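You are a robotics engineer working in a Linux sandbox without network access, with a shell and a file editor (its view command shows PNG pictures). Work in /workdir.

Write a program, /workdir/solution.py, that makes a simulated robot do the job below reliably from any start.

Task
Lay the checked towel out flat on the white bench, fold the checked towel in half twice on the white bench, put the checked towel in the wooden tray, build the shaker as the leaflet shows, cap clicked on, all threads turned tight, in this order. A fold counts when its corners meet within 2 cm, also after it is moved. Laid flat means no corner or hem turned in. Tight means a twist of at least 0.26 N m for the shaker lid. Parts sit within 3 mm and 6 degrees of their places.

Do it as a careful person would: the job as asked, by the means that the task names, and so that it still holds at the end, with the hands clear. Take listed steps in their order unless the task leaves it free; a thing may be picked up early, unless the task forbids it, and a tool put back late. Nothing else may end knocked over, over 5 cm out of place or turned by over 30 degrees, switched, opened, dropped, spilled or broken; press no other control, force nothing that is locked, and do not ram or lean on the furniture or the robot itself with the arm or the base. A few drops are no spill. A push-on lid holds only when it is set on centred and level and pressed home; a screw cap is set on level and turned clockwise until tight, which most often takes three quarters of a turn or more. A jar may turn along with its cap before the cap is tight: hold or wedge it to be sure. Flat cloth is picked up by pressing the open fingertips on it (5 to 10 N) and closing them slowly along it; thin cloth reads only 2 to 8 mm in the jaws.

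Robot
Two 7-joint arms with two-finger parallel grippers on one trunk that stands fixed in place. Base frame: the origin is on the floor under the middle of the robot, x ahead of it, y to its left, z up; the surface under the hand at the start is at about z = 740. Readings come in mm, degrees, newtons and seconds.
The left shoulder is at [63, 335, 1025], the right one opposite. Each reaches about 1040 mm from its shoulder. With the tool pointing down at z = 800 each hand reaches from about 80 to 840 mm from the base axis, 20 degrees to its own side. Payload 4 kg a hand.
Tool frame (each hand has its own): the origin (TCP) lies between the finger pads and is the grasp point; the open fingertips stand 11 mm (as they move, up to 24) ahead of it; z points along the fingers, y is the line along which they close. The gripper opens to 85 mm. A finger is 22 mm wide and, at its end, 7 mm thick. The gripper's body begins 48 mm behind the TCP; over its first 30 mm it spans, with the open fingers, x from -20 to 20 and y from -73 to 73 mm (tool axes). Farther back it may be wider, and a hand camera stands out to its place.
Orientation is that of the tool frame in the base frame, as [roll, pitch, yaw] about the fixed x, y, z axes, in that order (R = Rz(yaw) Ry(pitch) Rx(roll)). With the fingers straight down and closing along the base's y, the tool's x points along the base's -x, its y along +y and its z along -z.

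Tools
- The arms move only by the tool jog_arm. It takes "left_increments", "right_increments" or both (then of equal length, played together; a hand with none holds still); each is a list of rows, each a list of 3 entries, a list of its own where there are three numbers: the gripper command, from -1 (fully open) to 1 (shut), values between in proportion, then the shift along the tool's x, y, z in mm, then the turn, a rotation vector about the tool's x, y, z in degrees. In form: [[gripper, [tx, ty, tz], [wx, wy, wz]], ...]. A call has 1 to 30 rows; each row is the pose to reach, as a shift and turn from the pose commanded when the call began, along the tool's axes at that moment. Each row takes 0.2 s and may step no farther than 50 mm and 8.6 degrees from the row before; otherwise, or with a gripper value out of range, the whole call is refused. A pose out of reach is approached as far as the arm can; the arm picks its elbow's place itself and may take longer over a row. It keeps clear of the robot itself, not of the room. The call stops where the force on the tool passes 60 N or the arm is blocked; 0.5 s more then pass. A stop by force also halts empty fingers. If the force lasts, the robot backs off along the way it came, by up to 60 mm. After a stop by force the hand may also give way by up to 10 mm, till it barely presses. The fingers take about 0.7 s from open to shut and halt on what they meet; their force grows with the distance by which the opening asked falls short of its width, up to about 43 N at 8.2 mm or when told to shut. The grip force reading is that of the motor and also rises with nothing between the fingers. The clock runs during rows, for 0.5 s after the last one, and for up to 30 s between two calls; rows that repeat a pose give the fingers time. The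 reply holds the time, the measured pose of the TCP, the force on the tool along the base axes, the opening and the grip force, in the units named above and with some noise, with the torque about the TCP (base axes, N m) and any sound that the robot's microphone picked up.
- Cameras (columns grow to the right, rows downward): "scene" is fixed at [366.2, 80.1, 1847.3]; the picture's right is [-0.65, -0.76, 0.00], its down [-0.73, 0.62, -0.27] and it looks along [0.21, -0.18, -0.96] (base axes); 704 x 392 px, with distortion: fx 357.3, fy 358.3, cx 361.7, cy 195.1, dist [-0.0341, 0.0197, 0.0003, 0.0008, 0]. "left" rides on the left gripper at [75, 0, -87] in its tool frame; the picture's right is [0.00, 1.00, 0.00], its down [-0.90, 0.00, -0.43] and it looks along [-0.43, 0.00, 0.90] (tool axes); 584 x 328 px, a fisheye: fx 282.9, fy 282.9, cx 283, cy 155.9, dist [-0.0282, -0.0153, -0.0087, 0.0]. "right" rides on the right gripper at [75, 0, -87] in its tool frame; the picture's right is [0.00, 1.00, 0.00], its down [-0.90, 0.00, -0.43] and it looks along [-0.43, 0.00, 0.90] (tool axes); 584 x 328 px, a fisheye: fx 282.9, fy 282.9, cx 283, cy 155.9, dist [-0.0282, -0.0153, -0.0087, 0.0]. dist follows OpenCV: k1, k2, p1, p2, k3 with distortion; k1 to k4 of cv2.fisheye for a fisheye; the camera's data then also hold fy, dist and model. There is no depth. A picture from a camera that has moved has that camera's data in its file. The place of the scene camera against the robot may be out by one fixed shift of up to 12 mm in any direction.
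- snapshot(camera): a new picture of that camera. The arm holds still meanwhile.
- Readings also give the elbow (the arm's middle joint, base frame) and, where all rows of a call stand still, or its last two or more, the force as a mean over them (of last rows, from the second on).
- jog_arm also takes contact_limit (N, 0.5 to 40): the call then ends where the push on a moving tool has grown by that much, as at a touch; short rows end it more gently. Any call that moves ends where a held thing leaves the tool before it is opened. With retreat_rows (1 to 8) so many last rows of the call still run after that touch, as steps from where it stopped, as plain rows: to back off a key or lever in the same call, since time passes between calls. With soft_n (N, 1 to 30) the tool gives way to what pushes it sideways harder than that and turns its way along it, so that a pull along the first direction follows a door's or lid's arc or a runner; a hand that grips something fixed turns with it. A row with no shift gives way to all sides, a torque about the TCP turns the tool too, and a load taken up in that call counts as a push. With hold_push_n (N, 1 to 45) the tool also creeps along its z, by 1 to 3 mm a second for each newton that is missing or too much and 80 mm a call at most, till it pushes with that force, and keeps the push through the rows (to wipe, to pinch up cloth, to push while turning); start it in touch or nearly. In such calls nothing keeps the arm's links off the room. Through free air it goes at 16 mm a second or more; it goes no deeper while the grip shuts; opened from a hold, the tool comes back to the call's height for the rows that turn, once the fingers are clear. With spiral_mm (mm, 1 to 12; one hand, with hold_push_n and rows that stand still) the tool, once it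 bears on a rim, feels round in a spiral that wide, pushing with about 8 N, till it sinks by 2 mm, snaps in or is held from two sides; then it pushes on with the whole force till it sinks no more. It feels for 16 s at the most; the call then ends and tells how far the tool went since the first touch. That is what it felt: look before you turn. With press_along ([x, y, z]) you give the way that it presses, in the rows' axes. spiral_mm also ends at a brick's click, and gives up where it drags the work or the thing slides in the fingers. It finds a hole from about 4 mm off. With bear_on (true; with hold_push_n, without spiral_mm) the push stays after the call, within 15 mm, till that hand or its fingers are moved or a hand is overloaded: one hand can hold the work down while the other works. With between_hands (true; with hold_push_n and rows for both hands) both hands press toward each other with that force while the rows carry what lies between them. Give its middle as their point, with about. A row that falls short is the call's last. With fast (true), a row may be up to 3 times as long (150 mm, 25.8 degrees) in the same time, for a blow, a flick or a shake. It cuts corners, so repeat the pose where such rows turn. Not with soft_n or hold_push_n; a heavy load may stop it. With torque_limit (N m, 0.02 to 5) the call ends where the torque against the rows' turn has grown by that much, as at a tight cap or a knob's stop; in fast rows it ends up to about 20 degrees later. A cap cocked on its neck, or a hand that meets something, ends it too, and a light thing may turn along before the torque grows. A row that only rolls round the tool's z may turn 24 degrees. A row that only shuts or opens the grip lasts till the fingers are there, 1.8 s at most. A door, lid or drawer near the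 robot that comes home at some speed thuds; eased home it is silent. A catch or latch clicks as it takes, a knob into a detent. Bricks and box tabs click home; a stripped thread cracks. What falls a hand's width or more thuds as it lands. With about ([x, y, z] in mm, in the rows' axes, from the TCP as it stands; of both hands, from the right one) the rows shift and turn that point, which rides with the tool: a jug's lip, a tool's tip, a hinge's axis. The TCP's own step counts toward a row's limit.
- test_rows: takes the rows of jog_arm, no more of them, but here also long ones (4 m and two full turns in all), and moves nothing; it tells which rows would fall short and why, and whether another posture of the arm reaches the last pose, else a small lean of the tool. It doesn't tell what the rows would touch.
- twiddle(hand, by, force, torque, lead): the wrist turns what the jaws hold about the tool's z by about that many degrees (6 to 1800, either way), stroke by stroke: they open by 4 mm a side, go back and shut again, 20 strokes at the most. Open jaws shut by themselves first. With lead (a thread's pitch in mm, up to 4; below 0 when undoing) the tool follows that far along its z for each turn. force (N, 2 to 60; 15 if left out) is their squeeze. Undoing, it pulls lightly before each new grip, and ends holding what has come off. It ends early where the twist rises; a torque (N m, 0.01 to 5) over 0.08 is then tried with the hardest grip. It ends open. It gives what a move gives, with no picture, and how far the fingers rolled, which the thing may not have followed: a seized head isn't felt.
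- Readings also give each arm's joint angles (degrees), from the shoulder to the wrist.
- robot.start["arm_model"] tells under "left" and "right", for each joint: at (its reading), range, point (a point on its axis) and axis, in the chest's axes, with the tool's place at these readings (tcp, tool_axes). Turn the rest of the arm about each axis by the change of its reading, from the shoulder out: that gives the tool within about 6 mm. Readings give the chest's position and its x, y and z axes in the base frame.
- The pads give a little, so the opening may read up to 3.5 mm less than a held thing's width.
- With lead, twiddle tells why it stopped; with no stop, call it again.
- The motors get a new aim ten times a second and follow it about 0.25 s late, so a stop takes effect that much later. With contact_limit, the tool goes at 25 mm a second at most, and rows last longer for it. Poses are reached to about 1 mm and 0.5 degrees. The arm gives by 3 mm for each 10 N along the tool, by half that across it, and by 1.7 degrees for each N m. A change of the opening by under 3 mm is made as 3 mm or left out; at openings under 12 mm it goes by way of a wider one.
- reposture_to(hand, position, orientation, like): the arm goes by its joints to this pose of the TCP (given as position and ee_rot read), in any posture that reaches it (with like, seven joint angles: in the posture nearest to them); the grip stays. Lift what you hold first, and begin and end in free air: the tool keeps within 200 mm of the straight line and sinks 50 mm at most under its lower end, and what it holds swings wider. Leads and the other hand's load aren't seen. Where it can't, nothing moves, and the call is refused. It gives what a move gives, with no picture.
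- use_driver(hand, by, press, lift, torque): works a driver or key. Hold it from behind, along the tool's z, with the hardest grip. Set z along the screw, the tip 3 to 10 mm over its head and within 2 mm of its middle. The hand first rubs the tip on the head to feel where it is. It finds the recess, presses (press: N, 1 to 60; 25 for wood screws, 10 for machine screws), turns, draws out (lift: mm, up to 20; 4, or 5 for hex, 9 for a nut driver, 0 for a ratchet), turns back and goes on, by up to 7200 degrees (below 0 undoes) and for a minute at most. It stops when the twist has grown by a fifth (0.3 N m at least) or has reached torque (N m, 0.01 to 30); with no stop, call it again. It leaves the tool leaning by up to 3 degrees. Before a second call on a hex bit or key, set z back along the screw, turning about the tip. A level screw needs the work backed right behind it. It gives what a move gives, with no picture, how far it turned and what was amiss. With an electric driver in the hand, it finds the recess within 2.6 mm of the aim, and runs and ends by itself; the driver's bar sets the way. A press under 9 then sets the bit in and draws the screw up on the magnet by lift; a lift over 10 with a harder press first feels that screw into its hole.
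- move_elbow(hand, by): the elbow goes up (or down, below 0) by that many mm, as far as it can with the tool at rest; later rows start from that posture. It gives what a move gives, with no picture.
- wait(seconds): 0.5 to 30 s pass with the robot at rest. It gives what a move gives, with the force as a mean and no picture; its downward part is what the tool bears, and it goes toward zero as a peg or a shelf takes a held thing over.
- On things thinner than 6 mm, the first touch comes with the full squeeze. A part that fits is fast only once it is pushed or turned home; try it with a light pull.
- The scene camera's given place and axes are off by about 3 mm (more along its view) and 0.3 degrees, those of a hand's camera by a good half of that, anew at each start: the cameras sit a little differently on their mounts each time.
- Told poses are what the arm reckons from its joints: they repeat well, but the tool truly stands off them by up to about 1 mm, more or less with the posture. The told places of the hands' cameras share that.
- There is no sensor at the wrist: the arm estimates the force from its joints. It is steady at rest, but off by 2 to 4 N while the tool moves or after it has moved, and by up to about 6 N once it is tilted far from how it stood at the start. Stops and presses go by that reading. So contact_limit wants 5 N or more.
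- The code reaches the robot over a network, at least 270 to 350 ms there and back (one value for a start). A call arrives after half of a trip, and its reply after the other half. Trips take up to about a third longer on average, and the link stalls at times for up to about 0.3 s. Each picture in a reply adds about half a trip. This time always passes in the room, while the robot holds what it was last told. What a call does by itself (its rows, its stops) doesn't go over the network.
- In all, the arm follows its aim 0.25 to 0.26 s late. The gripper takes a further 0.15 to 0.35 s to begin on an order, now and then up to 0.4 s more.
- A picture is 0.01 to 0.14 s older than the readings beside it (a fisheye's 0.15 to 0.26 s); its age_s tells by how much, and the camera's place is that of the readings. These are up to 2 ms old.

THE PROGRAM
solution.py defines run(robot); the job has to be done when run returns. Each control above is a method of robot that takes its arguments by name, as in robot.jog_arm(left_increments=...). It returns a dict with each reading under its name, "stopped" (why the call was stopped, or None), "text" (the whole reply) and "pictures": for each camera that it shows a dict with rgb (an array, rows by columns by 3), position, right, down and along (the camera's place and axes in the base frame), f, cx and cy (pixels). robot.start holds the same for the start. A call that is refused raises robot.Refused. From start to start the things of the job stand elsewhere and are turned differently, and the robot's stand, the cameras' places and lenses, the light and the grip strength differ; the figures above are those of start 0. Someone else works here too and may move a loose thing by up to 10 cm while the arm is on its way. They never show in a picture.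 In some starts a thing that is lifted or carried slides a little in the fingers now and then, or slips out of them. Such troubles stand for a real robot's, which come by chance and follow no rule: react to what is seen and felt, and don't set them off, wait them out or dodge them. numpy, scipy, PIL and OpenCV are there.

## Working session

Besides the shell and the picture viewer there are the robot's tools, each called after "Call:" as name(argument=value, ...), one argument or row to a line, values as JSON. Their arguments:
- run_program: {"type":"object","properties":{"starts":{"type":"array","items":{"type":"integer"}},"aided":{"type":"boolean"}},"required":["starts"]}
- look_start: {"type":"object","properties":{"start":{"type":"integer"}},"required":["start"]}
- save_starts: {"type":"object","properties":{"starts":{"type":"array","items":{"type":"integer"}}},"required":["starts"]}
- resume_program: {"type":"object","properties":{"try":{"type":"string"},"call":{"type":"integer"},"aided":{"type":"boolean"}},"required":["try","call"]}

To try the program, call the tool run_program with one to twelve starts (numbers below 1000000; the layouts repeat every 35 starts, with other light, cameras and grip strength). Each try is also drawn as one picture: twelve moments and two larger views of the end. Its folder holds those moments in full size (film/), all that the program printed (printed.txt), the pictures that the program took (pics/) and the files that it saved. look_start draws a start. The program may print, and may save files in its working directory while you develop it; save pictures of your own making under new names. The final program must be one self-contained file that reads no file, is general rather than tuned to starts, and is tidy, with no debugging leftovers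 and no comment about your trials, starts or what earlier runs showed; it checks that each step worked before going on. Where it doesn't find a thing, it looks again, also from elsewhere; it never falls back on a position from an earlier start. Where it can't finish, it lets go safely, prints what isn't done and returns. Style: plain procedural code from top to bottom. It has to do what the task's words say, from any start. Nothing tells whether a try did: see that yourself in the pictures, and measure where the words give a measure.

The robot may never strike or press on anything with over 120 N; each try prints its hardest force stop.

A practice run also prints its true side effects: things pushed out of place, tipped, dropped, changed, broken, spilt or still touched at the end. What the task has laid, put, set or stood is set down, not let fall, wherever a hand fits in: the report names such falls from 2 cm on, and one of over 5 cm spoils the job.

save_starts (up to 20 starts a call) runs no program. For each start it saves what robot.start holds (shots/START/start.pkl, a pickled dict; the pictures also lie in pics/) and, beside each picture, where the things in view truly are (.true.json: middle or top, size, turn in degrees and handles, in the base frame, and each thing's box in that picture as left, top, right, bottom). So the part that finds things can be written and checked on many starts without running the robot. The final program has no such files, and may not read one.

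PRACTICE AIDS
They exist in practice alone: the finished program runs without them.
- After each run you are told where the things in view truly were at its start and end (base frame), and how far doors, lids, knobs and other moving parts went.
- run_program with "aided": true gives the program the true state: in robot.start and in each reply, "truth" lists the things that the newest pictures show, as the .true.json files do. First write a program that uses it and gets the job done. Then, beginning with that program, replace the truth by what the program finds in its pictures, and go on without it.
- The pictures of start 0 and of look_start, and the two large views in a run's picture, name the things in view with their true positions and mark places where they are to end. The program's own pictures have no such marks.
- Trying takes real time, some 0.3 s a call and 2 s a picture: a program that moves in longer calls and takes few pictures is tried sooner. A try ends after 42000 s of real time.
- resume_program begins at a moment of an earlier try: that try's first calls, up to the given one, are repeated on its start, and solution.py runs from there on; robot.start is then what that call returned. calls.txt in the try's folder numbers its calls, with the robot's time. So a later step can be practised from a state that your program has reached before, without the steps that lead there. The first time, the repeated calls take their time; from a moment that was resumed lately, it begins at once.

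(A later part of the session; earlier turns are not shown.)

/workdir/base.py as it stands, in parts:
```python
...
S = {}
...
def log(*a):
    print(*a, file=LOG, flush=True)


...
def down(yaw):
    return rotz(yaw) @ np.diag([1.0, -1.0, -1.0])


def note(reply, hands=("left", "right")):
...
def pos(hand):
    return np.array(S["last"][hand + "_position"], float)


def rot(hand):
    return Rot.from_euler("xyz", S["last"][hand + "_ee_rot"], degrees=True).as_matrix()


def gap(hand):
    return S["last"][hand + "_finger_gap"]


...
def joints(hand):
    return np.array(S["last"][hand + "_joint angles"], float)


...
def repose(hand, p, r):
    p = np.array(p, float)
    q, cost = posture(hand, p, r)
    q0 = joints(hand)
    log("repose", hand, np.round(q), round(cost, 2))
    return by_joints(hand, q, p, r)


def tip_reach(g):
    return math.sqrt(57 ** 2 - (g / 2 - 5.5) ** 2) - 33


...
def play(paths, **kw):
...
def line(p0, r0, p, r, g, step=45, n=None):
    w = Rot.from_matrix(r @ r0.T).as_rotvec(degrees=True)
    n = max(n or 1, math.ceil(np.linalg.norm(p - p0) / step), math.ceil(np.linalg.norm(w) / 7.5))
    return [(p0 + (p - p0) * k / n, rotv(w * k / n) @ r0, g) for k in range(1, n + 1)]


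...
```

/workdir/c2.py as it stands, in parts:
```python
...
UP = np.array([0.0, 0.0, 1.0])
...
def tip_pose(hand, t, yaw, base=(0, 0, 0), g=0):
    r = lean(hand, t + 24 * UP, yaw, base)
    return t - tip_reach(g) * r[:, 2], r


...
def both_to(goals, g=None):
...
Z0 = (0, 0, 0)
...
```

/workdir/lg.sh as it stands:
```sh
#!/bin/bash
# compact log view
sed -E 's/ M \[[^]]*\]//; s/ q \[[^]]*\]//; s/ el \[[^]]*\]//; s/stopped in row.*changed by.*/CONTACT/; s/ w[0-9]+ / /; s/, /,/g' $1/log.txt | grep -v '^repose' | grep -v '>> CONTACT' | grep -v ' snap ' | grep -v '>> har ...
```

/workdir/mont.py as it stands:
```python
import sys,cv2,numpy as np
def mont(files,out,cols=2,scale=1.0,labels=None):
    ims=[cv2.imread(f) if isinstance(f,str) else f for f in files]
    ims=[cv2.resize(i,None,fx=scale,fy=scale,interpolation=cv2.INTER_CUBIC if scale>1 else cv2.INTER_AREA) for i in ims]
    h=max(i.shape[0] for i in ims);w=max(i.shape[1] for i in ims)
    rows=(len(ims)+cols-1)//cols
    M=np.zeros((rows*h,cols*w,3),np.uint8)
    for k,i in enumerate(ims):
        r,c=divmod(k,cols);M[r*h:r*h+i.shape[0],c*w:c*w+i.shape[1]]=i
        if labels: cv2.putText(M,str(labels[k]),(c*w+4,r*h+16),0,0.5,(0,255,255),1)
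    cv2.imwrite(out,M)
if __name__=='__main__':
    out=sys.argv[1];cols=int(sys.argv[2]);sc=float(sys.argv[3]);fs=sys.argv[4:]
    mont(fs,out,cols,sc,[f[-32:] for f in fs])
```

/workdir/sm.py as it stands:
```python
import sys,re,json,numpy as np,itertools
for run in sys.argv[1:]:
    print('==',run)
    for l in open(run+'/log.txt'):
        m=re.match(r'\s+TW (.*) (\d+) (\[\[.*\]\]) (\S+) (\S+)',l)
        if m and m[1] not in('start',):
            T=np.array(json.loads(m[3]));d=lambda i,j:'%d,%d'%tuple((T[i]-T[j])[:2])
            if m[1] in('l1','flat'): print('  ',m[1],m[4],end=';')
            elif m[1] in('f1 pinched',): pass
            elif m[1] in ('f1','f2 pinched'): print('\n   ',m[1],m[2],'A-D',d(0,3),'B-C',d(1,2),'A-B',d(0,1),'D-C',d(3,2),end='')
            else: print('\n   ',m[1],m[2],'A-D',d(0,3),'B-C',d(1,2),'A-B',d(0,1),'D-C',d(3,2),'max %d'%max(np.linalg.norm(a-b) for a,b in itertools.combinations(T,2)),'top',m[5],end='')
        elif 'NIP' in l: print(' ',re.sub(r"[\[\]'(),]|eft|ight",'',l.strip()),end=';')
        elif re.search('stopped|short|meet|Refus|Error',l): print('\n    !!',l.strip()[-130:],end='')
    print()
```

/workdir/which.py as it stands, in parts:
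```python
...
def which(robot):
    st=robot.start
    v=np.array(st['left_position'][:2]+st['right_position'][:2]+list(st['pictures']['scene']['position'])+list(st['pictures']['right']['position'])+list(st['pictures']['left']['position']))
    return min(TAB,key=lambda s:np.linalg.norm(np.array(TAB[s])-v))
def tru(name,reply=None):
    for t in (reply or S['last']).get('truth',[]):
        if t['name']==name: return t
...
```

```bash
cd /workdir; ls runs/018_start0/pics; python3 mont.py /tmp/m.png 4 0.8 runs/018_start{0,27,1,24}/pics/05[2-7]_{left,right}.png 2>&1 | tail -1; ./lg.sh runs/018_start0 | sed -n '/TW f1 45/,/TW f2 66/p'
```

```text
000_left.json
000_left.png
000_right.json
000_right.png
000_scene.json
000_scene.png
005_left.json
005_left.png
006_right.json
006_right.png
021_left.json
021_left.png
022_right.json
022_right.png
040_left.json
040_left.png
042_right.json
042_right.png
049_left.json
049_left.png
050_scene.json
050_scene.png
051_right.json
051_right.png
060_left.json
060_left.png
062_right.json
062_right.png
072_left.json
072_left.png
073_right.json
073_right.png
075_left.json
075_left.png
076_right.json
076_right.png
080_scene.json
080_scene.png
087_left.json
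087_left.png
088_right.json
088_right.png
089_scene.json
089_scene.png
098_left.json
098_left.png
100_left.json
100_left.png
103_scene.json
103_scene.png
106_left.json
106_left.png

   TW f1 45 [[383,72,741],[380,-243,741],[381,-251,742],[383,63,746]] 0.53 760.0
46 t 119.6 l [494.9,29.0,961.7] [179.8,-0.2,-0.5] F [-0.2,1.0,-0.6] gap 85.3 0.1 
47 t 123.6 r [495.3,-220.0,960.4] [179.9,11.7,179.4] F [-1.0,-0.5,3.0] gap 85.3 0.0 
48 t 125.6 l [585.1,-90.8,822.3] [-179.8,0.3,-0.5] F [-0.9,1.1,-1.0] gap 56.5 0.1 
48 t 125.6 r [392.7,-90.4,822.3] [179.9,12.3,179.8] F [-0.5,0.9,2.9] gap 56.5 0.0 
49 t 127.6 l [585.8,-91.4,767.5] [179.9,0.0,-0.5] F [-0.8,1.6,-0.8] gap 56.5 0.0 
49 t 127.6 r [394.6,-89.6,766.8] [179.9,12.1,179.3] F [-0.3,-1.7,1.4] gap 56.5 0.1 
50 t 132.4 l [587.5,-93.6,766.7] [179.8,-0.6,-0.3] F [-2.3,0.1,7.5] gap 13.7 5.6 
50 t 132.4 r [396.8,-88.7,768.3] [179.7,12.2,179.6] F [2.5,1.3,7.7] gap 12.4 1.8 
51 t 138.9 l [587.5,-93.6,767.9] [179.7,-0.3,-0.3] F [-2.3,-0.2,9.6] gap 7.6 39.4 
51 t 138.9 r [397.0,-89.4,768.3] [179.6,12.5,179.5] F [2.4,1.1,8.5] gap 4.8 9.9 
   NIP 56 [('left',7.6,39.4),('right',4.8,9.9)]
   TW f2 pinched 53 [[381,43,741],[392,-229,741],[393,-228,743],[385,29,745]] 0.44 763.0
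54 t 142.7 l [585.8,-87.7,952.3] [178.8,-1.6,-0.2] F [-1.2,0.0,-0.6] gap 2.7 19.8 
54 t 142.7 r [396.9,-89.4,955.5] [-179.9,11.5,179.7] F [1.1,1.3,0.2] gap 4.4 7.5 
   TW f2 up 56 [[383,-103,791],[385,-104,789],[386,-105,795],[387,-91,810]] 0.09 949.0
57 t 145.4 l [583.5,-176.2,958.1] [170.6,-9.5,1.0] F [-2.8,-0.4,0.9] gap 2.7 19.9 
57 t 145.4 r [397.9,-179.9,959.1] [-179.9,12.1,-179.8] F [1.3,0.2,2.2] gap 4.4 7.1 
58 t 149.2 l [589.0,2.6,778.6] [159.8,-0.3,-0.2] F [-3.3,-0.9,3.9] gap 2.7 20.7 
58 t 149.2 r [397.6,2.8,776.2] [-159.4,11.7,-177.6] F [1.7,-0.4,3.4] gap 4.4 7.4 
   TW f2 laid 59 [[388,-113,741],[388,-127,742],[391,-137,741],[391,-85,741]] 0.26 775.0
60 t 153.4 l [588.8,21.9,883.4] [159.6,-0.3,-0.2] F [-1.6,-0.4,-0.8] gap 30.0 0.1 
60 t 153.4 r [385.3,21.8,882.3] [-159.7,11.7,-177.6] F [1.8,-0.2,1.8] gap 30.4 0.1 
61 t 156.2 l [492.7,54.5,1000.0] [160.3,-0.1,0.0] F [-0.8,0.5,-0.8] gap 85.3 0.1 
61 t 156.2 r [491.3,-194.4,999.1] [-159.7,11.8,-178.3] F [-0.4,0.0,2.9] gap 85.3 0.1 
62 t 162.6 l [492.6,54.2,960.2] [179.9,-24.9,-89.8] F [-1.2,1.0,-1.1] gap 85.3 0.0 
63 t 167.1 r [492.0,-194.4,959.8] [180.0,-25.0,90.1] F [-3.1,-1.3,1.3] gap 85.3 0.1 
64 t 168.2 l [491.4,55.6,1000.4] [-179.9,-25.2,-90.4] F [-0.8,0.9,-0.5] gap 85.3 0.1 
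64 t 168.2 r [491.4,-195.0,999.8] [179.9,-25.0,90.1] F [-0.6,-1.0,2.3] gap 85.3 0.1 
   TW f2 66 [[388,-113,741],[388,-126,741],[390,-138,741],[391,-85,741]] 0.27 787.0
```

```bash
cd /workdir; python3 - <<'E'
import re,glob
for run in sorted(glob.glob('runs/018_*'))[:6]:
    L=open(run+'/log.txt').read().split('\n')
    rec={}
    for l in L:
        m=re.match(r'(\d+) t (\S+) w\d+ (l|r) .* F (\[.*?\]) M .* gap (\S+) (\S+) q',l)
        if m: rec.setdefault(int(m[1]),{})[m[3]]=(float(m[2]),m[5],m[6],m[4].split(',')[-1][:-1]);last=int(m[1])
        if 'NIP' in l: rec[last]['nip']=1
    ks=sorted(rec)
    for i,k in enumerate(ks):
        if 'nip' in rec[k] and 'l' in rec[k]:
            p,n=rec[ks[i-1]],rec[ks[i+1]]
            print(run[-3:],k,'dt %.1f'%(rec[k]['l'][0]-p['l'][0]),' | '.join(f"{p[h][1:]}->{rec[k][h][1:]}->{n[h][1:3]}".replace("'",'') for h in 'lr' if h in rec[k] and h in n))
E
sed -n 48,53p runs/018_start0/calls.txt | cut -c1-400
python3 mont.py /tmp/m.png 4 0.8 runs/018_start{0,27,1}/pics/07[2-6]_{left,right}.png 2>&1 | tail -1
```

```text
rt0 9 dt 6.4 (12.0, 1.8,  8.4)->(4.0, 5.9,  6.2)->(3.6, 4.9) | (12.8, 0.9,  7.4)->(2.7, 11.8,  7.9)->(2.7, 11.9)
rt0 20 dt 2.3 (12.0, 0.4,  7.5)->(2.3, 42.9,  7.7)->(2.3, 42.6) | (12.4, 0.3,  7.4)->(2.3, 42.4,  7.0)->(2.3, 43.3)
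rt0 34 dt 6.5 (12.0, 0.7,  7.4)->(2.7, 12.2,  7.0)->(2.7, 12.9) | (12.8, 0.6,  7.1)->(2.3, 43.0,  4.9)->(2.3, 42.7)
rt0 51 dt 6.5 (13.7, 5.6,  7.5)->(7.6, 39.4,  9.6)->(2.7, 19.8) | (12.4, 1.8,  7.7)->(4.8, 9.9,  8.5)->(4.4, 7.5)
rt0 73 dt 6.5 (12.8, 8.4,  2.9)->(1.7, 5.5,  3.6)->(1.3, 3.7)
rt1 9 dt 6.5 (13.3, 1.5,  8.7)->(4.5, 6.0,  6.7)->(3.1, 39.4) | (12.9, 1.1,  8.0)->(4.9, 4.0,  7.5)->(2.4, 40.4)
rt1 20 dt 6.4 (13.3, 1.2,  7.8)->(3.5, 5.0,  9.1)->(2.4, 39.7) | (12.9, 1.1,  8.0)->(2.8, 5.6,  7.1)->(2.8, 5.9)
rt1 34 dt 2.5 (12.9, 0.2,  7.2)->(2.4, 39.6,  6.6)->(2.4, 39.9) | (12.9, 1.1,  7.3)->(2.4, 40.5,  7.6)->(2.4, 39.8)
rt1 51 dt 6.4 (14.3, 9.6,  17.1)->(8.0, 29.7,  16.0)->(2.4, 8.0) | (13.3, 2.7,  16.0)->(3.1, 16.4,  14.1)->(3.1, 15.8)
rt1 73 dt 2.8 (12.9, 1.5,  6.0)->(3.1, 40.4,  8.3)->(3.1, 40.0)
t11 9 dt 6.5 (13.2, 0.9,  7.7)->(4.0, 6.1,  8.6)->(3.5, 5.3) | (12.8, 0.5,  9.2)->(4.8, 5.1,  8.0)->(2.5, 39.8)
t11 20 dt 2.3 (12.8, 1.1,  8.1)->(2.5, 39.8,  9.1)->(2.5, 39.2) | (12.8, 0.1,  6.5)->(2.5, 39.6,  8.1)->(2.5, 39.6)
t11 34 dt 6.4 (13.2, 0.9,  8.7)->(2.8, 9.8,  7.1)->(2.8, 10.3) | (12.8, 0.5,  8.5)->(3.2, 4.2,  7.8)->(3.2, 4.1)
t11 51 dt 6.4 (14.5, 4.9,  18.1)->(2.5, 16.3,  19.0)->(2.0, 16.4) | (15.5, 12.8,  16.2)->(12.0, 38.9,  16.1)->(12.0, 38.3)
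t11 73 dt 6.4 (30.5, 25.0,  6.1)->(30.5, 25.0,  5.2)->(30.5, 24.5)
t12 9 dt 6.4 (12.5, 1.3,  8.1)->(4.2, 4.3,  8.5)->(2.7, 38.8) | (12.2, 1.1,  8.4)->(4.2, 6.2,  8.9)->(2.3, 39.1)
t12 20 dt 6.3 (12.5, 1.0,  7.9)->(2.7, 14.6,  8.6)->(2.3, 15.4) | (12.2, 0.5,  7.9)->(3.0, 4.1,  8.2)->(2.3, 38.9)
t12 34 dt 2.7 (12.2, 0.7,  9.2)->(2.3, 38.7,  8.6)->(2.3, 38.9) | (12.9, 1.1,  9.5)->(2.3, 39.2,  8.9)->(2.3, 38.4)
t12 51 dt 6.4 (15.2, 11.5,  13.5)->(7.2, 17.0,  13.4)->(1.9, 39.1) | (12.2, 2.0,  11.4)->(5.3, 10.5,  12.5)->(2.3, 38.8)
t12 73 dt 6.4 (14.1, 5.0,  7.3)->(3.0, 18.0,  7.1)->(2.7, 17.2)
t16 9 dt 6.4 (12.8, 1.2,  6.9)->(3.2, 38.8,  6.9)->(3.2, 38.7) | (13.1, 1.4,  8.7)->(4.5, 6.1,  7.8)->(2.4, 39.2)
t16 20 dt 6.4 (12.8, 1.4,  8.6)->(2.9, 13.0,  7.0)->(2.9, 12.9) | (13.1, 1.0,  8.4)->(2.4, 38.8,  8.6)->(2.4, 39.2)
t16 34 dt 2.5 (12.5, 0.3,  8.1)->(2.4, 38.6,  7.3)->(2.4, 38.8) | (12.5, 0.6,  6.5)->(2.4, 39.1,  6.5)->(2.4, 39.1)
t16 51 dt 6.4 (13.6, 2.6,  12.3)->(2.4, 16.2,  12.0)->(1.9, 15.7) | (14.1, 3.7,  12.4)->(5.6, 7.3,  12.9)->(2.9, 38.3)
t16 73 dt 6.5 (30.1, 24.7,  6.4)->(30.1, 24.4,  6.2)->(30.1, 24.8)
rt2 9 dt 6.4 (12.7, 0.7,  7.1)->(4.4, 3.1,  5.6)->(3.2, 32.7) | (12.0, 0.9,  7.2)->(3.6, 5.5,  7.3)->(3.2, 3.3)
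rt2 20 dt 6.5 (11.6, 0.5,  7.1)->(0.8, 0.5,  6.6)->(0.8, 0.1) | (12.0, 0.0,  6.9)->(2.9, 10.2,  6.1)->(2.9, 9.2)
48 125.6 s jog_arm
49 127.6 s jog_arm
50 132.4 s jog_arm
51 138.9 s jog_arm
52 139.2 s snapshot
53 139.7 s snapshot
```

View /tmp/m.png

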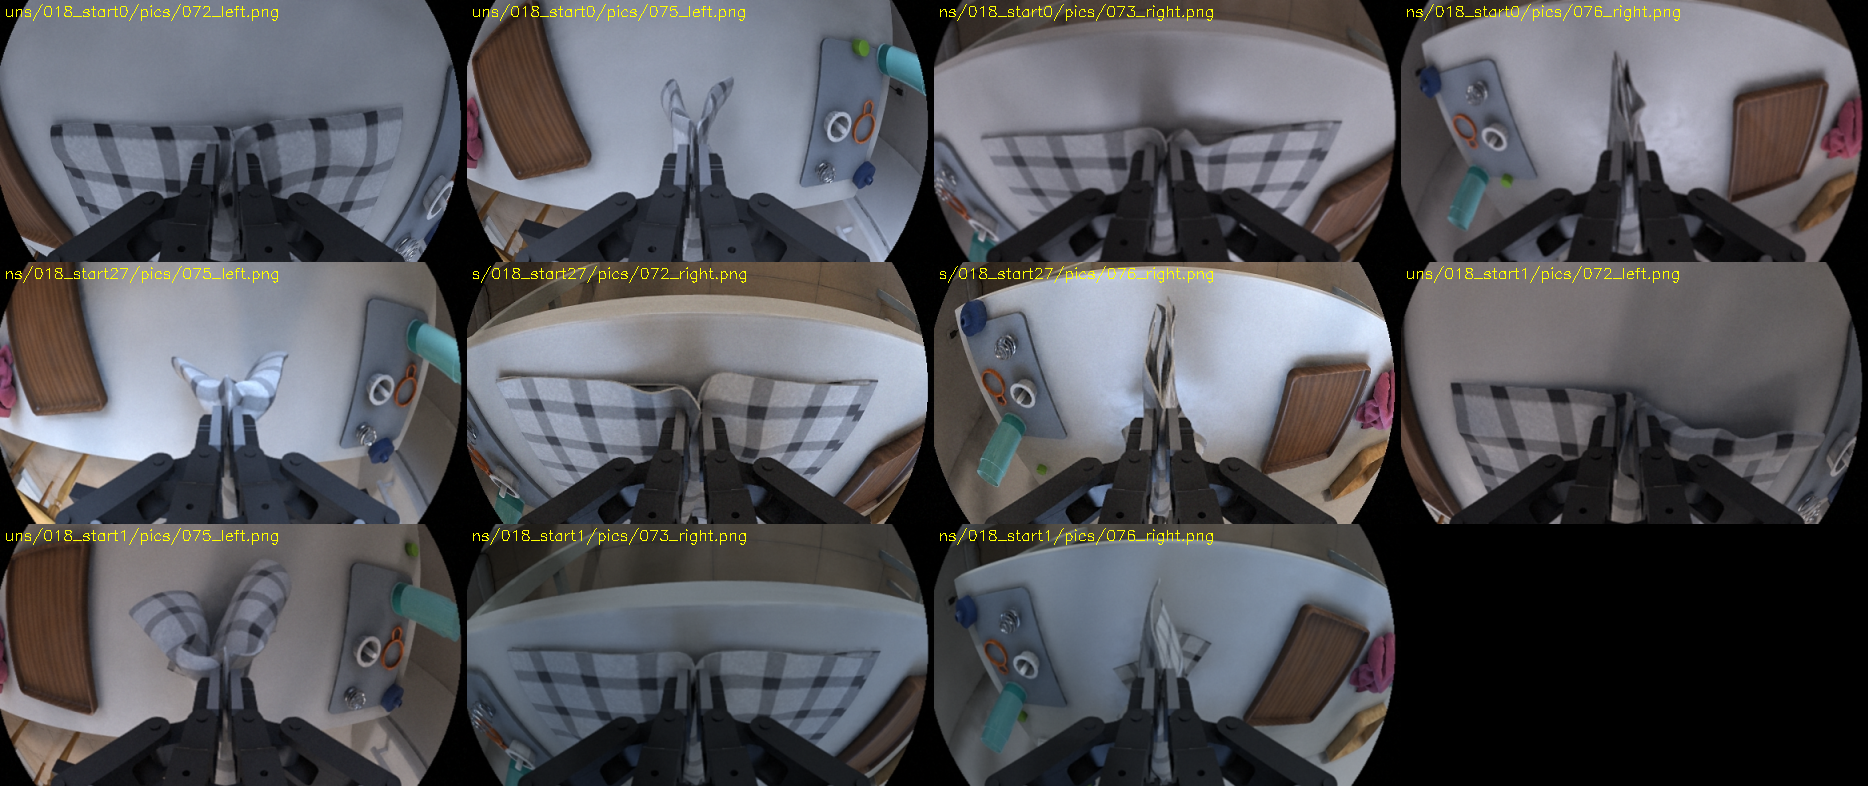

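```bash
cd /workdir; for s in 0 27 5; do grep "TW f2" runs/018_start$s/log.txt; done; python3 - <<'E'
import cv2,glob,numpy as np
from mont import mont
ims=[];lab=[]
for s in (0,27,5):
    fs=sorted(glob.glob(f'runs/018_start{s}/pics/*.png'))
    i=[k for k,f in enumerate(fs) if f.endswith('scene.png')][2]
    for f in (fs[i+1],fs[i+2],fs[i+3]):
        ims.append(cv2.imread(f));lab.append(f[-22:])
mont(ims,'/tmp/m.png',3,1.1,lab)
E
```

```text
   TW f2 pinched 53 [[381, 43, 741], [392, -229, 741], [393, -228, 743], [385, 29, 745]] 0.44 763.0
   TW f2 up 56 [[383, -103, 791], [385, -104, 789], [386, -105, 795], [387, -91, 810]] 0.09 949.0
   TW f2 laid 59 [[388, -113, 741], [388, -127, 742], [391, -137, 741], [391, -85, 741]] 0.26 775.0
   TW f2 66 [[388, -113, 741], [388, -126, 741], [390, -138, 741], [391, -85, 741]] 0.27 787.0
   TW f2 pinched 53 [[418, 100, 741], [408, -167, 746], [410, -168, 747], [421, 90, 743]] 0.43 763.0
   TW f2 up 56 [[404, -34, 785], [413, -46, 784], [415, -45, 788], [409, -28, 802]] 0.09 942.0
   TW f2 laid 59 [[411, -47, 741], [417, -59, 744], [420, -88, 741], [418, -10, 741]] 0.25 782.0
   TW f2 66 [[411, -47, 741], [417, -59, 744], [420, -88, 741], [419, -10, 741]] 0.27 783.0
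   TW f2 pinched 58 [[403, 14, 741], [391, -259, 745], [431, -299, 741], [400, -31, 742]] 0.46 773.0
   TW f2 up 61 [[403, -148, 761], [398, -151, 812], [442, -156, 778], [401, -137, 820]] 0.1 951.0
   TW f2 laid 64 [[405, -187, 741], [398, -144, 746], [450, -200, 741], [404, -103, 741]] 0.25 793.0
   TW f2 71 [[405, -189, 741], [397, -146, 746], [450, -201, 741], [403, -101, 741]] 0.26 793.0
```

View /tmp/m.png

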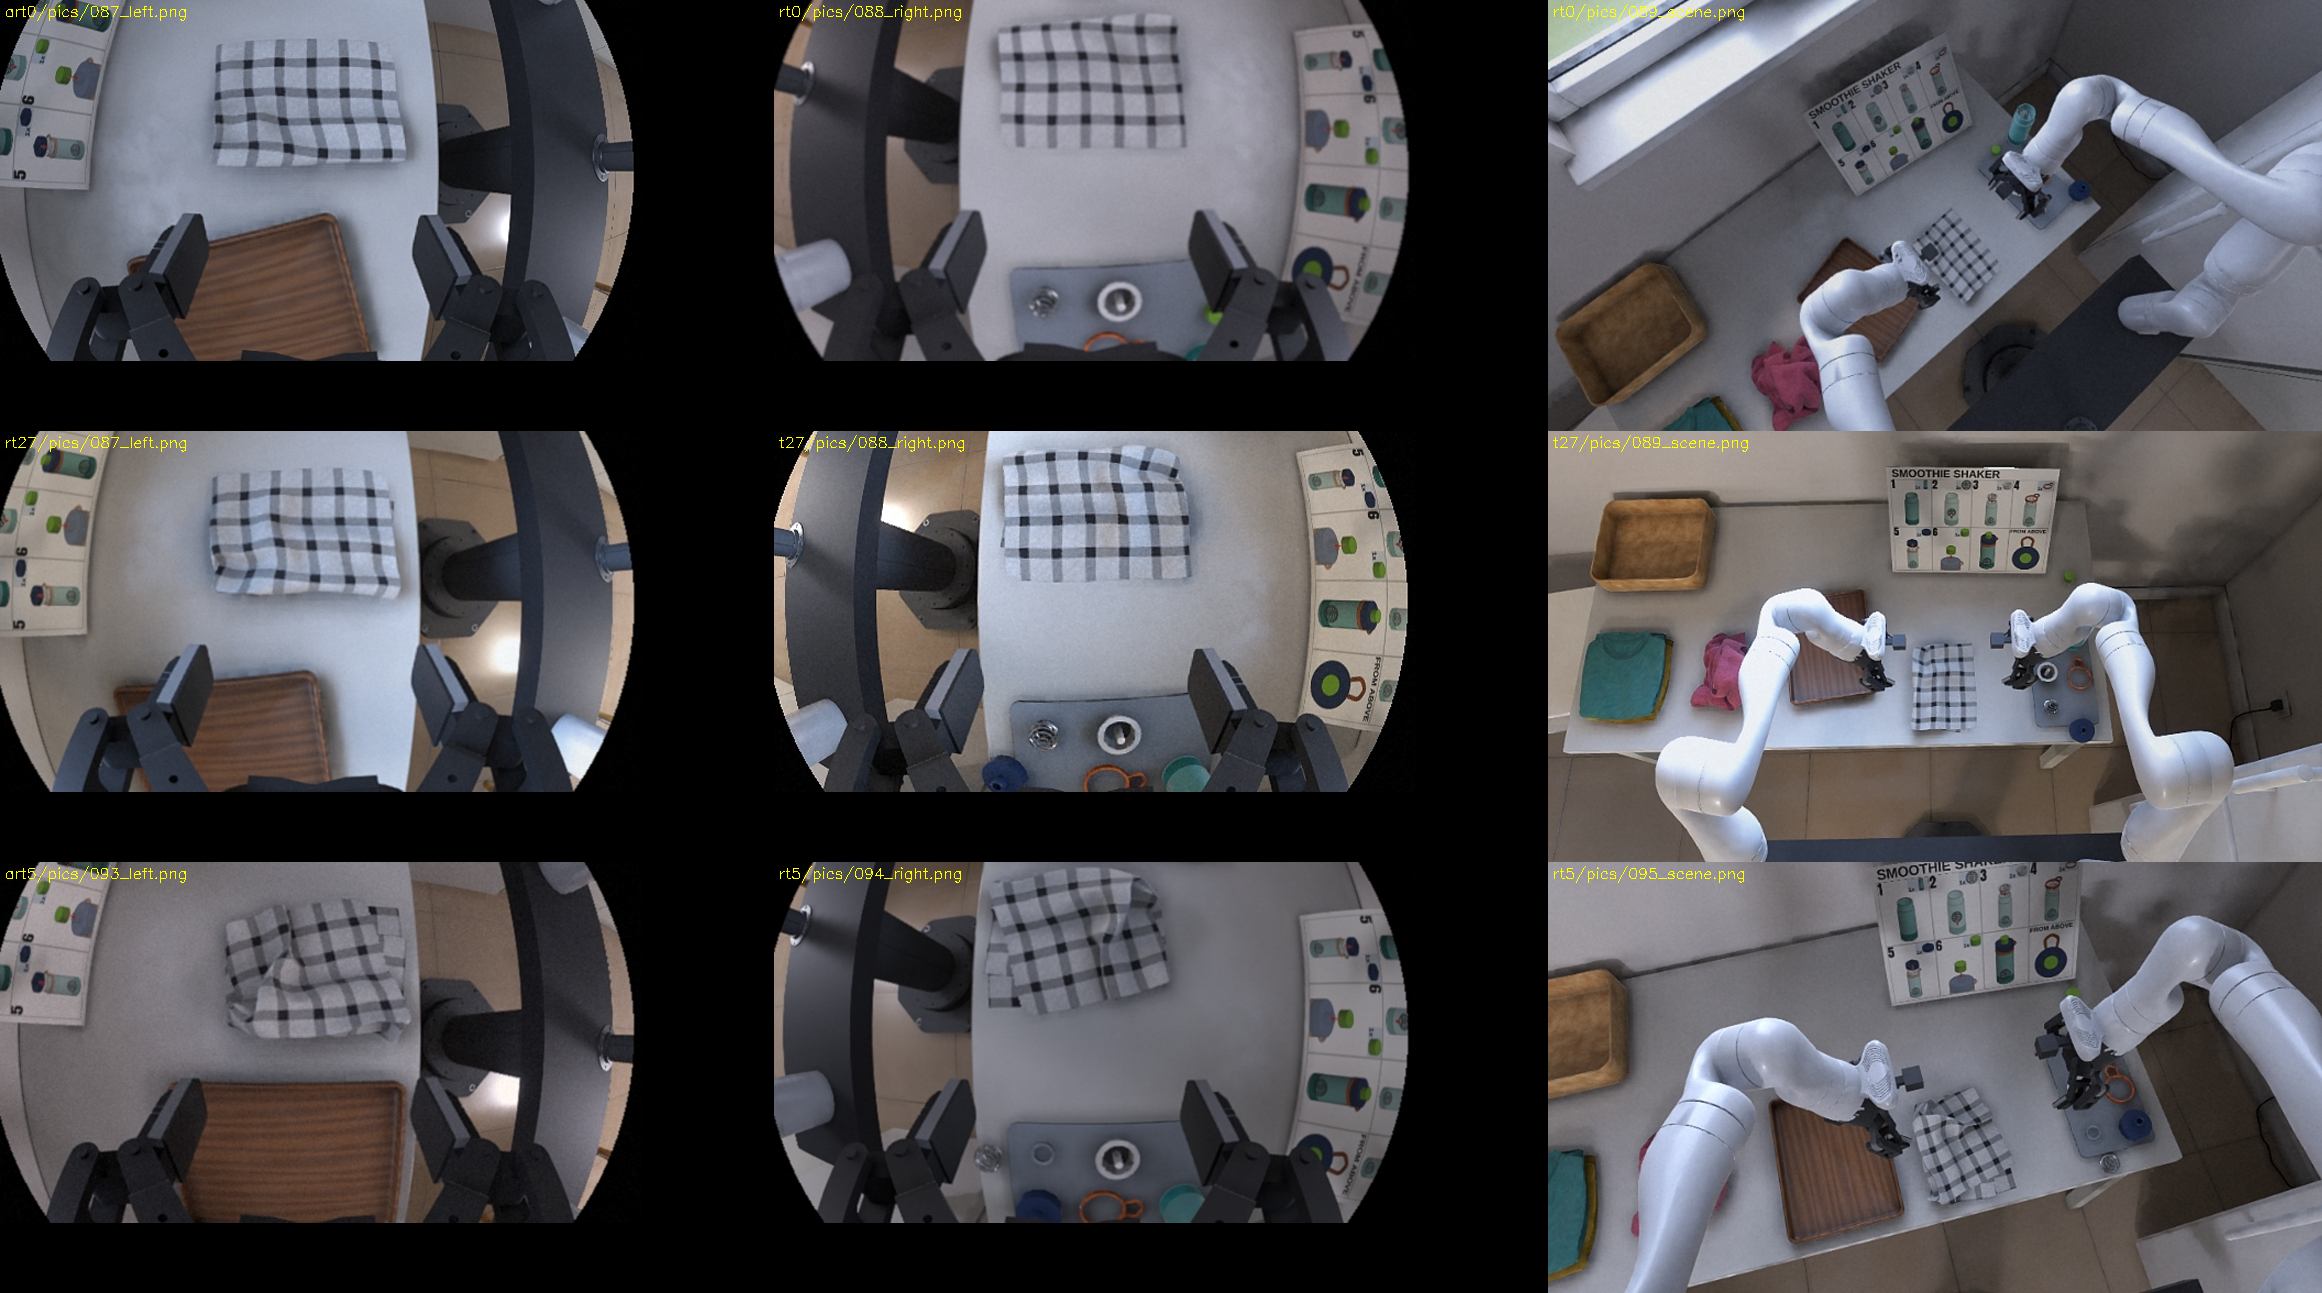

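```bash
cd /workdir
cat > t13.py <<'E'
def g_(tag):
    log('   GG',tag,'t %.1f'%(S['last']['t']-S.get('tt',0)),[(gap(h),S['last'][h+'_finger_force']) for h in H]);S['tt']=S['last']['t']
def rows(gs,**kw):
    play({h:[(pos(h),rot(h),g) for g in gs] for h in H},**kw)
def main(robot):
    s=which(robot)
    o=np.array(tru('white bench')['top'][:2])
    if s==0:
        for g0 in (13,13,13,13,20,20,20,20,30,30,30,85,85,8,8,8):
            rows([g0]*2);g_('open %d'%g0)
            rows([0]);g_('shut')
            rows([0]);g_('again')
        return
    if joints("right")[1] < 0 or S["last"]["right_elbow"][1] < -450:
        note(S["robot"].move_elbow(hand="right", by=120), ["right"])
    repose('left', [430, 200, 1080], down(-120))
    repose('right', np.r_[o+[-130,-450],950], down(90))
    spots={'left':(o+[-270,-200],-90,Z0),'right':(o+[-60,-466],90,Z0)}
    for k in range(5):
        both_to({h: tip_pose(h, np.r_[c, 770], yaw, base) for h, (c, yaw, base) in spots.items()}, 46)
        goal = {h: tip_pose(h, np.r_[c, 748.0], yaw, base, 46) for h, (c, yaw, base) in spots.items()}
        play({h: line(pos(h), rot(h), p, r, 46, n=2) + [(p, r, 46)] * 2 for h, (p, r) in goal.items()})
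        end={1:13,9:22,24:13,12:22}[s]
        seq=[46]*4+list(np.linspace(46,end,7)[1:])+([0,0,0] if s in(24,12) else [])
        play({h:[(pos(h)+rot(h)[:,2]*(tip_reach(46)-tip_reach(g)),rot(h),g) for g in seq] for h in H},hold_push_n=7);g_('pushed')
        rows([0]);g_('shut')
        rows([0]);g_('again')
        play({h:[(pos(h)+UP*3,rot(h),0)]*2 for h in H});g_('up 3')
        rows([5]);g_('to 5')
        rows([0]);g_('shut')
        play({h:[(pos(h)-UP*3,rot(h),0)]*2 for h in H})
        rows([13,20,27,34,40,46,46],hold_push_n=6)
E
cat base.py which.py see.py c2.py t13.py > solution.py
```

```text
(no output)
```

Call:
run_program(
  starts=[0,1,9,24,12],
  aided=true,
)

```text
start 0: the program ran to its end; ended at 71 s after 48 calls; force stops 0; side effects: none; picture: runs/019_start0/film.png
truly, at the start (base frame, mm): checked towel middle [554.0, -120.0, 743.0], its own corners [[347.0, 43.0, 744.0], [586.0, -129.0, 743.0], [723.0, -298.0, 741.0], [488.0, -103.0, 742.0]], 57% lying open; white bench top [680.0, 210.0, 740.0], turned -90.0 degrees; linen tray top [576.0, 215.0, 746.0], turned -75.0 degrees; shaker bottle middle [656.0, -438.0, 823.0], turned -16.0 degrees; wire mixing ball middle [441.0, -326.0, 768.0], turned -88.0 degrees; strainer middle [531.0, -323.0, 767.0], turned -88.0 degrees; carry ring middle [533.0, -407.0, 752.0], turned -88.0 degrees; shaker lid middle [409.0, -460.0, 764.0], turned -154.0 degrees; spout cap middle [663.0, -356.0, 758.0], turned 114.0 degrees; grey draining board middle [533.0, -365.0, 746.0], turned -88.0 degrees; wooden tray middle [576.0, 215.0, 752.0], turned -75.0 degrees
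truly, at the end (base frame, mm): checked towel middle [554.0, -120.0, 743.0], its own corners [[347.0, 43.0, 744.0], [586.0, -129.0, 743.0], [723.0, -298.0, 741.0], [488.0, -103.0, 742.0]], 57% lying open; white bench top [680.0, 210.0, 740.0], turned -90.0 degrees; linen tray top [576.0, 215.0, 746.0], turned -75.0 degrees; shaker bottle middle [656.0, -438.0, 823.0], turned -16.0 degrees; wire mixing ball middle [441.0, -326.0, 768.0], turned -88.0 degrees; strainer middle [531.0, -323.0, 767.0], turned -88.0 degrees; carry ring middle [533.0, -407.0, 752.0], turned -88.0 degrees; shaker lid middle [409.0, -460.0, 764.0], turned -154.0 degrees; spout cap middle [663.0, -356.0, 758.0], turned 114.0 degrees; grey draining board middle [533.0, -365.0, 746.0], turned -88.0 degrees; wooden tray middle [576.0, 215.0, 752.0], turned -75.0 degrees

start 1: the program ran to its end; ended at 127 s after 52 calls; force stops 0; side effects: checked towel is still touched; picture: runs/019_start1/film.png
truly, at the start (base frame, mm): checked towel middle [604.0, -120.0, 743.0], its own corners [[397.0, 43.0, 744.0], [636.0, -129.0, 743.0], [773.0, -298.0, 741.0], [538.0, -103.0, 742.0]], 57% lying open; white bench top [730.0, 210.0, 740.0], turned -90.0 degrees; linen tray top [607.0, 223.0, 746.0], turned -98.0 degrees; shaker bottle middle [650.0, -398.0, 823.0], turned -90.0 degrees; wire mixing ball middle [470.0, -318.0, 768.0], turned -90.0 degrees; strainer middle [560.0, -318.0, 767.0], turned -90.0 degrees; carry ring middle [558.0, -402.0, 752.0], turned -90.0 degrees; shaker lid middle [446.0, -442.0, 765.0], turned -126.0 degrees; spout cap middle [748.0, -433.0, 750.0], turned 161.0 degrees; grey draining board middle [560.0, -360.0, 746.0], turned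 -90.0 degrees
truly, at the end (base frame, mm): checked towel middle [595.0, -117.0, 743.0], its own corners [[391.0, 60.0, 745.0], [628.0, -121.0, 743.0], [772.0, -295.0, 741.0], [527.0, -105.0, 742.0]], 56% lying open; white bench top [730.0, 210.0, 740.0], turned -90.0 degrees; linen tray top [607.0, 223.0, 746.0], turned -98.0 degrees; shaker bottle middle [650.0, -398.0, 823.0], turned -90.0 degrees; wire mixing ball middle [470.0, -318.0, 768.0], turned -90.0 degrees; strainer middle [560.0, -318.0, 767.0], turned -90.0 degrees; carry ring middle [558.0, -402.0, 752.0], turned -90.0 degrees; shaker lid middle [446.0, -442.0, 765.0], turned -126.0 degrees; spout cap middle [748.0, -433.0, 750.0], turned 161.0 degrees; grey draining board middle [560.0, -360.0, 746.0], turned -90.0 degrees; wooden tray middle [607.0, 223.0, 752.0], turned -98.0 degrees; shaker leaflet middle [938.0, -220.0, 873.0], turned -84.0 degrees

start 9: the program ran to its end; ended at 123 s after 53 calls; force stops 0; side effects: checked towel is still touched; picture: runs/019_start9/film.png
truly, at the start (base frame, mm): checked towel middle [504.0, -220.0, 743.0], its own corners [[297.0, -57.0, 744.0], [536.0, -229.0, 743.0], [673.0, -398.0, 741.0], [438.0, -203.0, 742.0]], 57% lying open; white bench top [630.0, 110.0, 740.0], turned -90.0 degrees; linen tray top [483.0, 143.0, 746.0], turned -94.0 degrees; shaker bottle middle [601.0, -507.0, 823.0], turned 33.0 degrees; wire mixing ball middle [379.0, -415.0, 768.0], turned -90.0 degrees; strainer middle [469.0, -415.0, 767.0], turned -90.0 degrees; carry ring middle [468.0, -499.0, 752.0], turned -90.0 degrees; shaker lid middle [371.0, -499.0, 767.0], turned -90.0 degrees; spout cap middle [554.0, -415.0, 758.0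], turned -90.0 degrees; wooden tray middle [483.0, 143.0, 752.0], turned -94.0 degrees; grey draining board middle [469.0, -457.0, 746.0], turned -90.0 degrees; shaker leaflet middle [805.0, -263.0, 873.0], turned -89.0 degrees
truly, at the end (base frame, mm): checked towel middle [504.0, -222.0, 743.0], its own corners [[309.0, -49.0, 742.0], [536.0, -230.0, 743.0], [675.0, -401.0, 741.0], [439.0, -207.0, 742.0]], 56% lying open; white bench top [630.0, 110.0, 740.0], turned -90.0 degrees; linen tray top [483.0, 143.0, 746.0], turned -94.0 degrees; shaker bottle middle [601.0, -507.0, 823.0], turned 33.0 degrees; wire mixing ball middle [379.0, -415.0, 768.0], turned -90.0 degrees; strainer middle [469.0, -415.0, 767.0], turned -90.0 degrees; carry ring middle [468.0, -499.0, 752.0], turned -90.0 degrees; shaker lid middle [371.0, -499.0, 767.0], turned -90.0 degrees; spout cap middle [554.0, -415.0, 758.0], turned -90.0 degrees; grey draining board middle [469.0, -457.0, 746.0], turned -90.0 degrees; shaker leaflet middle [805.0, -263.0, 873.0], turned -89.0 degrees; wooden tray middle [483.0, 143.0, 752.0], turned -94.0 degrees

start 24: the program ran to its end; ended at 136 s after 53 calls; force stops 0; side effects: checked towel is still touched; picture: runs/019_start24/film.png
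truly, at the start (base frame, mm): checked towel middle [504.0, -170.0, 743.0], its own corners [[297.0, -7.0, 744.0], [536.0, -179.0, 743.0], [673.0, -348.0, 741.0], [438.0, -153.0, 742.0]], 57% lying open; white bench top [630.0, 160.0, 740.0], turned -90.0 degrees; linen tray top [548.0, 128.0, 746.0], turned -99.0 degrees; shaker bottle middle [550.0, -448.0, 823.0], turned -90.0 degrees; wire mixing ball middle [370.0, -368.0, 768.0], turned -90.0 degrees; strainer middle [647.0, -388.0, 759.0], turned 102.0 degrees; carry ring middle [467.0, -454.0, 752.0], turned 167.0 degrees; shaker lid middle [375.0, -457.0, 767.0], turned -180.0 degrees; spout cap middle [680.0, -467.0, 750.0], turned -64.0 degrees; wooden tray middle [548.0, 128.0, 752.0], turned -99.0 degrees; grey draining board middle [460.0, -410.0, 746.0], turned -90.0 degrees
truly, at the end (base frame, mm): checked towel middle [504.0, -171.0, 743.0], its own corners [[304.0, 0.0, 748.0], [538.0, -177.0, 743.0], [675.0, -353.0, 741.0], [439.0, -155.0, 742.0]], 56% lying open; white bench top [630.0, 160.0, 740.0], turned -90.0 degrees; linen tray top [548.0, 128.0, 746.0], turned -99.0 degrees; shaker bottle middle [550.0, -448.0, 823.0], turned -90.0 degrees; wire mixing ball middle [370.0, -368.0, 768.0], turned -90.0 degrees; strainer middle [647.0, -388.0, 759.0], turned 102.0 degrees; carry ring middle [467.0, -454.0, 752.0], turned 167.0 degrees; shaker lid middle [375.0, -457.0, 767.0], turned -180.0 degrees; spout cap middle [680.0, -467.0, 750.0], turned -64.0 degrees; grey draining board middle [460.0, -410.0, 746.0], turned -90.0 degrees; wooden tray middle [548.0, 128.0, 752.0], turned -99.0 degrees; shaker leaflet middle [832.0, -263.0, 873.0], turned -85.0 degrees

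start 12: the program ran to its end; ended at 129 s after 52 calls; force stops 0; side effects: checked towel is still touched; picture: runs/019_start12/film.png
truly, at the start (base frame, mm): checked towel middle [554.0, -120.0, 743.0], its own corners [[347.0, 43.0, 744.0], [586.0, -129.0, 743.0], [723.0, -298.0, 741.0], [488.0, -103.0, 742.0]], 57% lying open; white bench top [680.0, 210.0, 740.0], turned -90.0 degrees; linen tray top [601.0, 196.0, 746.0], turned -94.0 degrees; shaker bottle middle [692.0, -368.0, 815.0], turned -129.0 degrees; wire mixing ball middle [430.0, -367.0, 767.0], turned 108.0 degrees; strainer middle [517.0, -321.0, 767.0], turned -87.0 degrees; carry ring middle [567.0, -411.0, 752.0], turned 131.0 degrees; shaker lid middle [422.0, -444.0, 767.0], turned -91.0 degrees; spout cap middle [346.0, -375.0, 750.0], turned 140.0 degrees; grey draining board middle [519.0, -363.0, 746.0], turned -87.0 degrees; wooden tray middle [601.0, 196.0, 752.0], turned -94.0 degrees
truly, at the end (base frame, mm): checked towel middle [545.0, -119.0, 743.0], its own corners [[335.0, 50.0, 741.0], [577.0, -122.0, 743.0], [724.0, -295.0, 741.0], [477.0, -107.0, 742.0]], 56% lying open; white bench top [680.0, 210.0, 740.0], turned -90.0 degrees; linen tray top [601.0, 196.0, 746.0], turned -94.0 degrees; shaker bottle middle [692.0, -368.0, 815.0], turned -129.0 degrees; wire mixing ball middle [430.0, -367.0, 767.0], turned 108.0 degrees; strainer middle [517.0, -321.0, 767.0], turned -87.0 degrees; carry ring middle [567.0, -411.0, 752.0], turned 131.0 degrees; shaker lid middle [422.0, -444.0, 767.0], turned -91.0 degrees; spout cap middle [346.0, -375.0, 750.0], turned 140.0 degrees; grey draining board middle [519.0, -363.0, 746.0], turned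 -87.0 degrees; shaker leaflet middle [870.0, -174.0, 873.0], turned -83.0 degrees; wooden tray middle [601.0, 196.0, 752.0], turned -94.0 degrees
```

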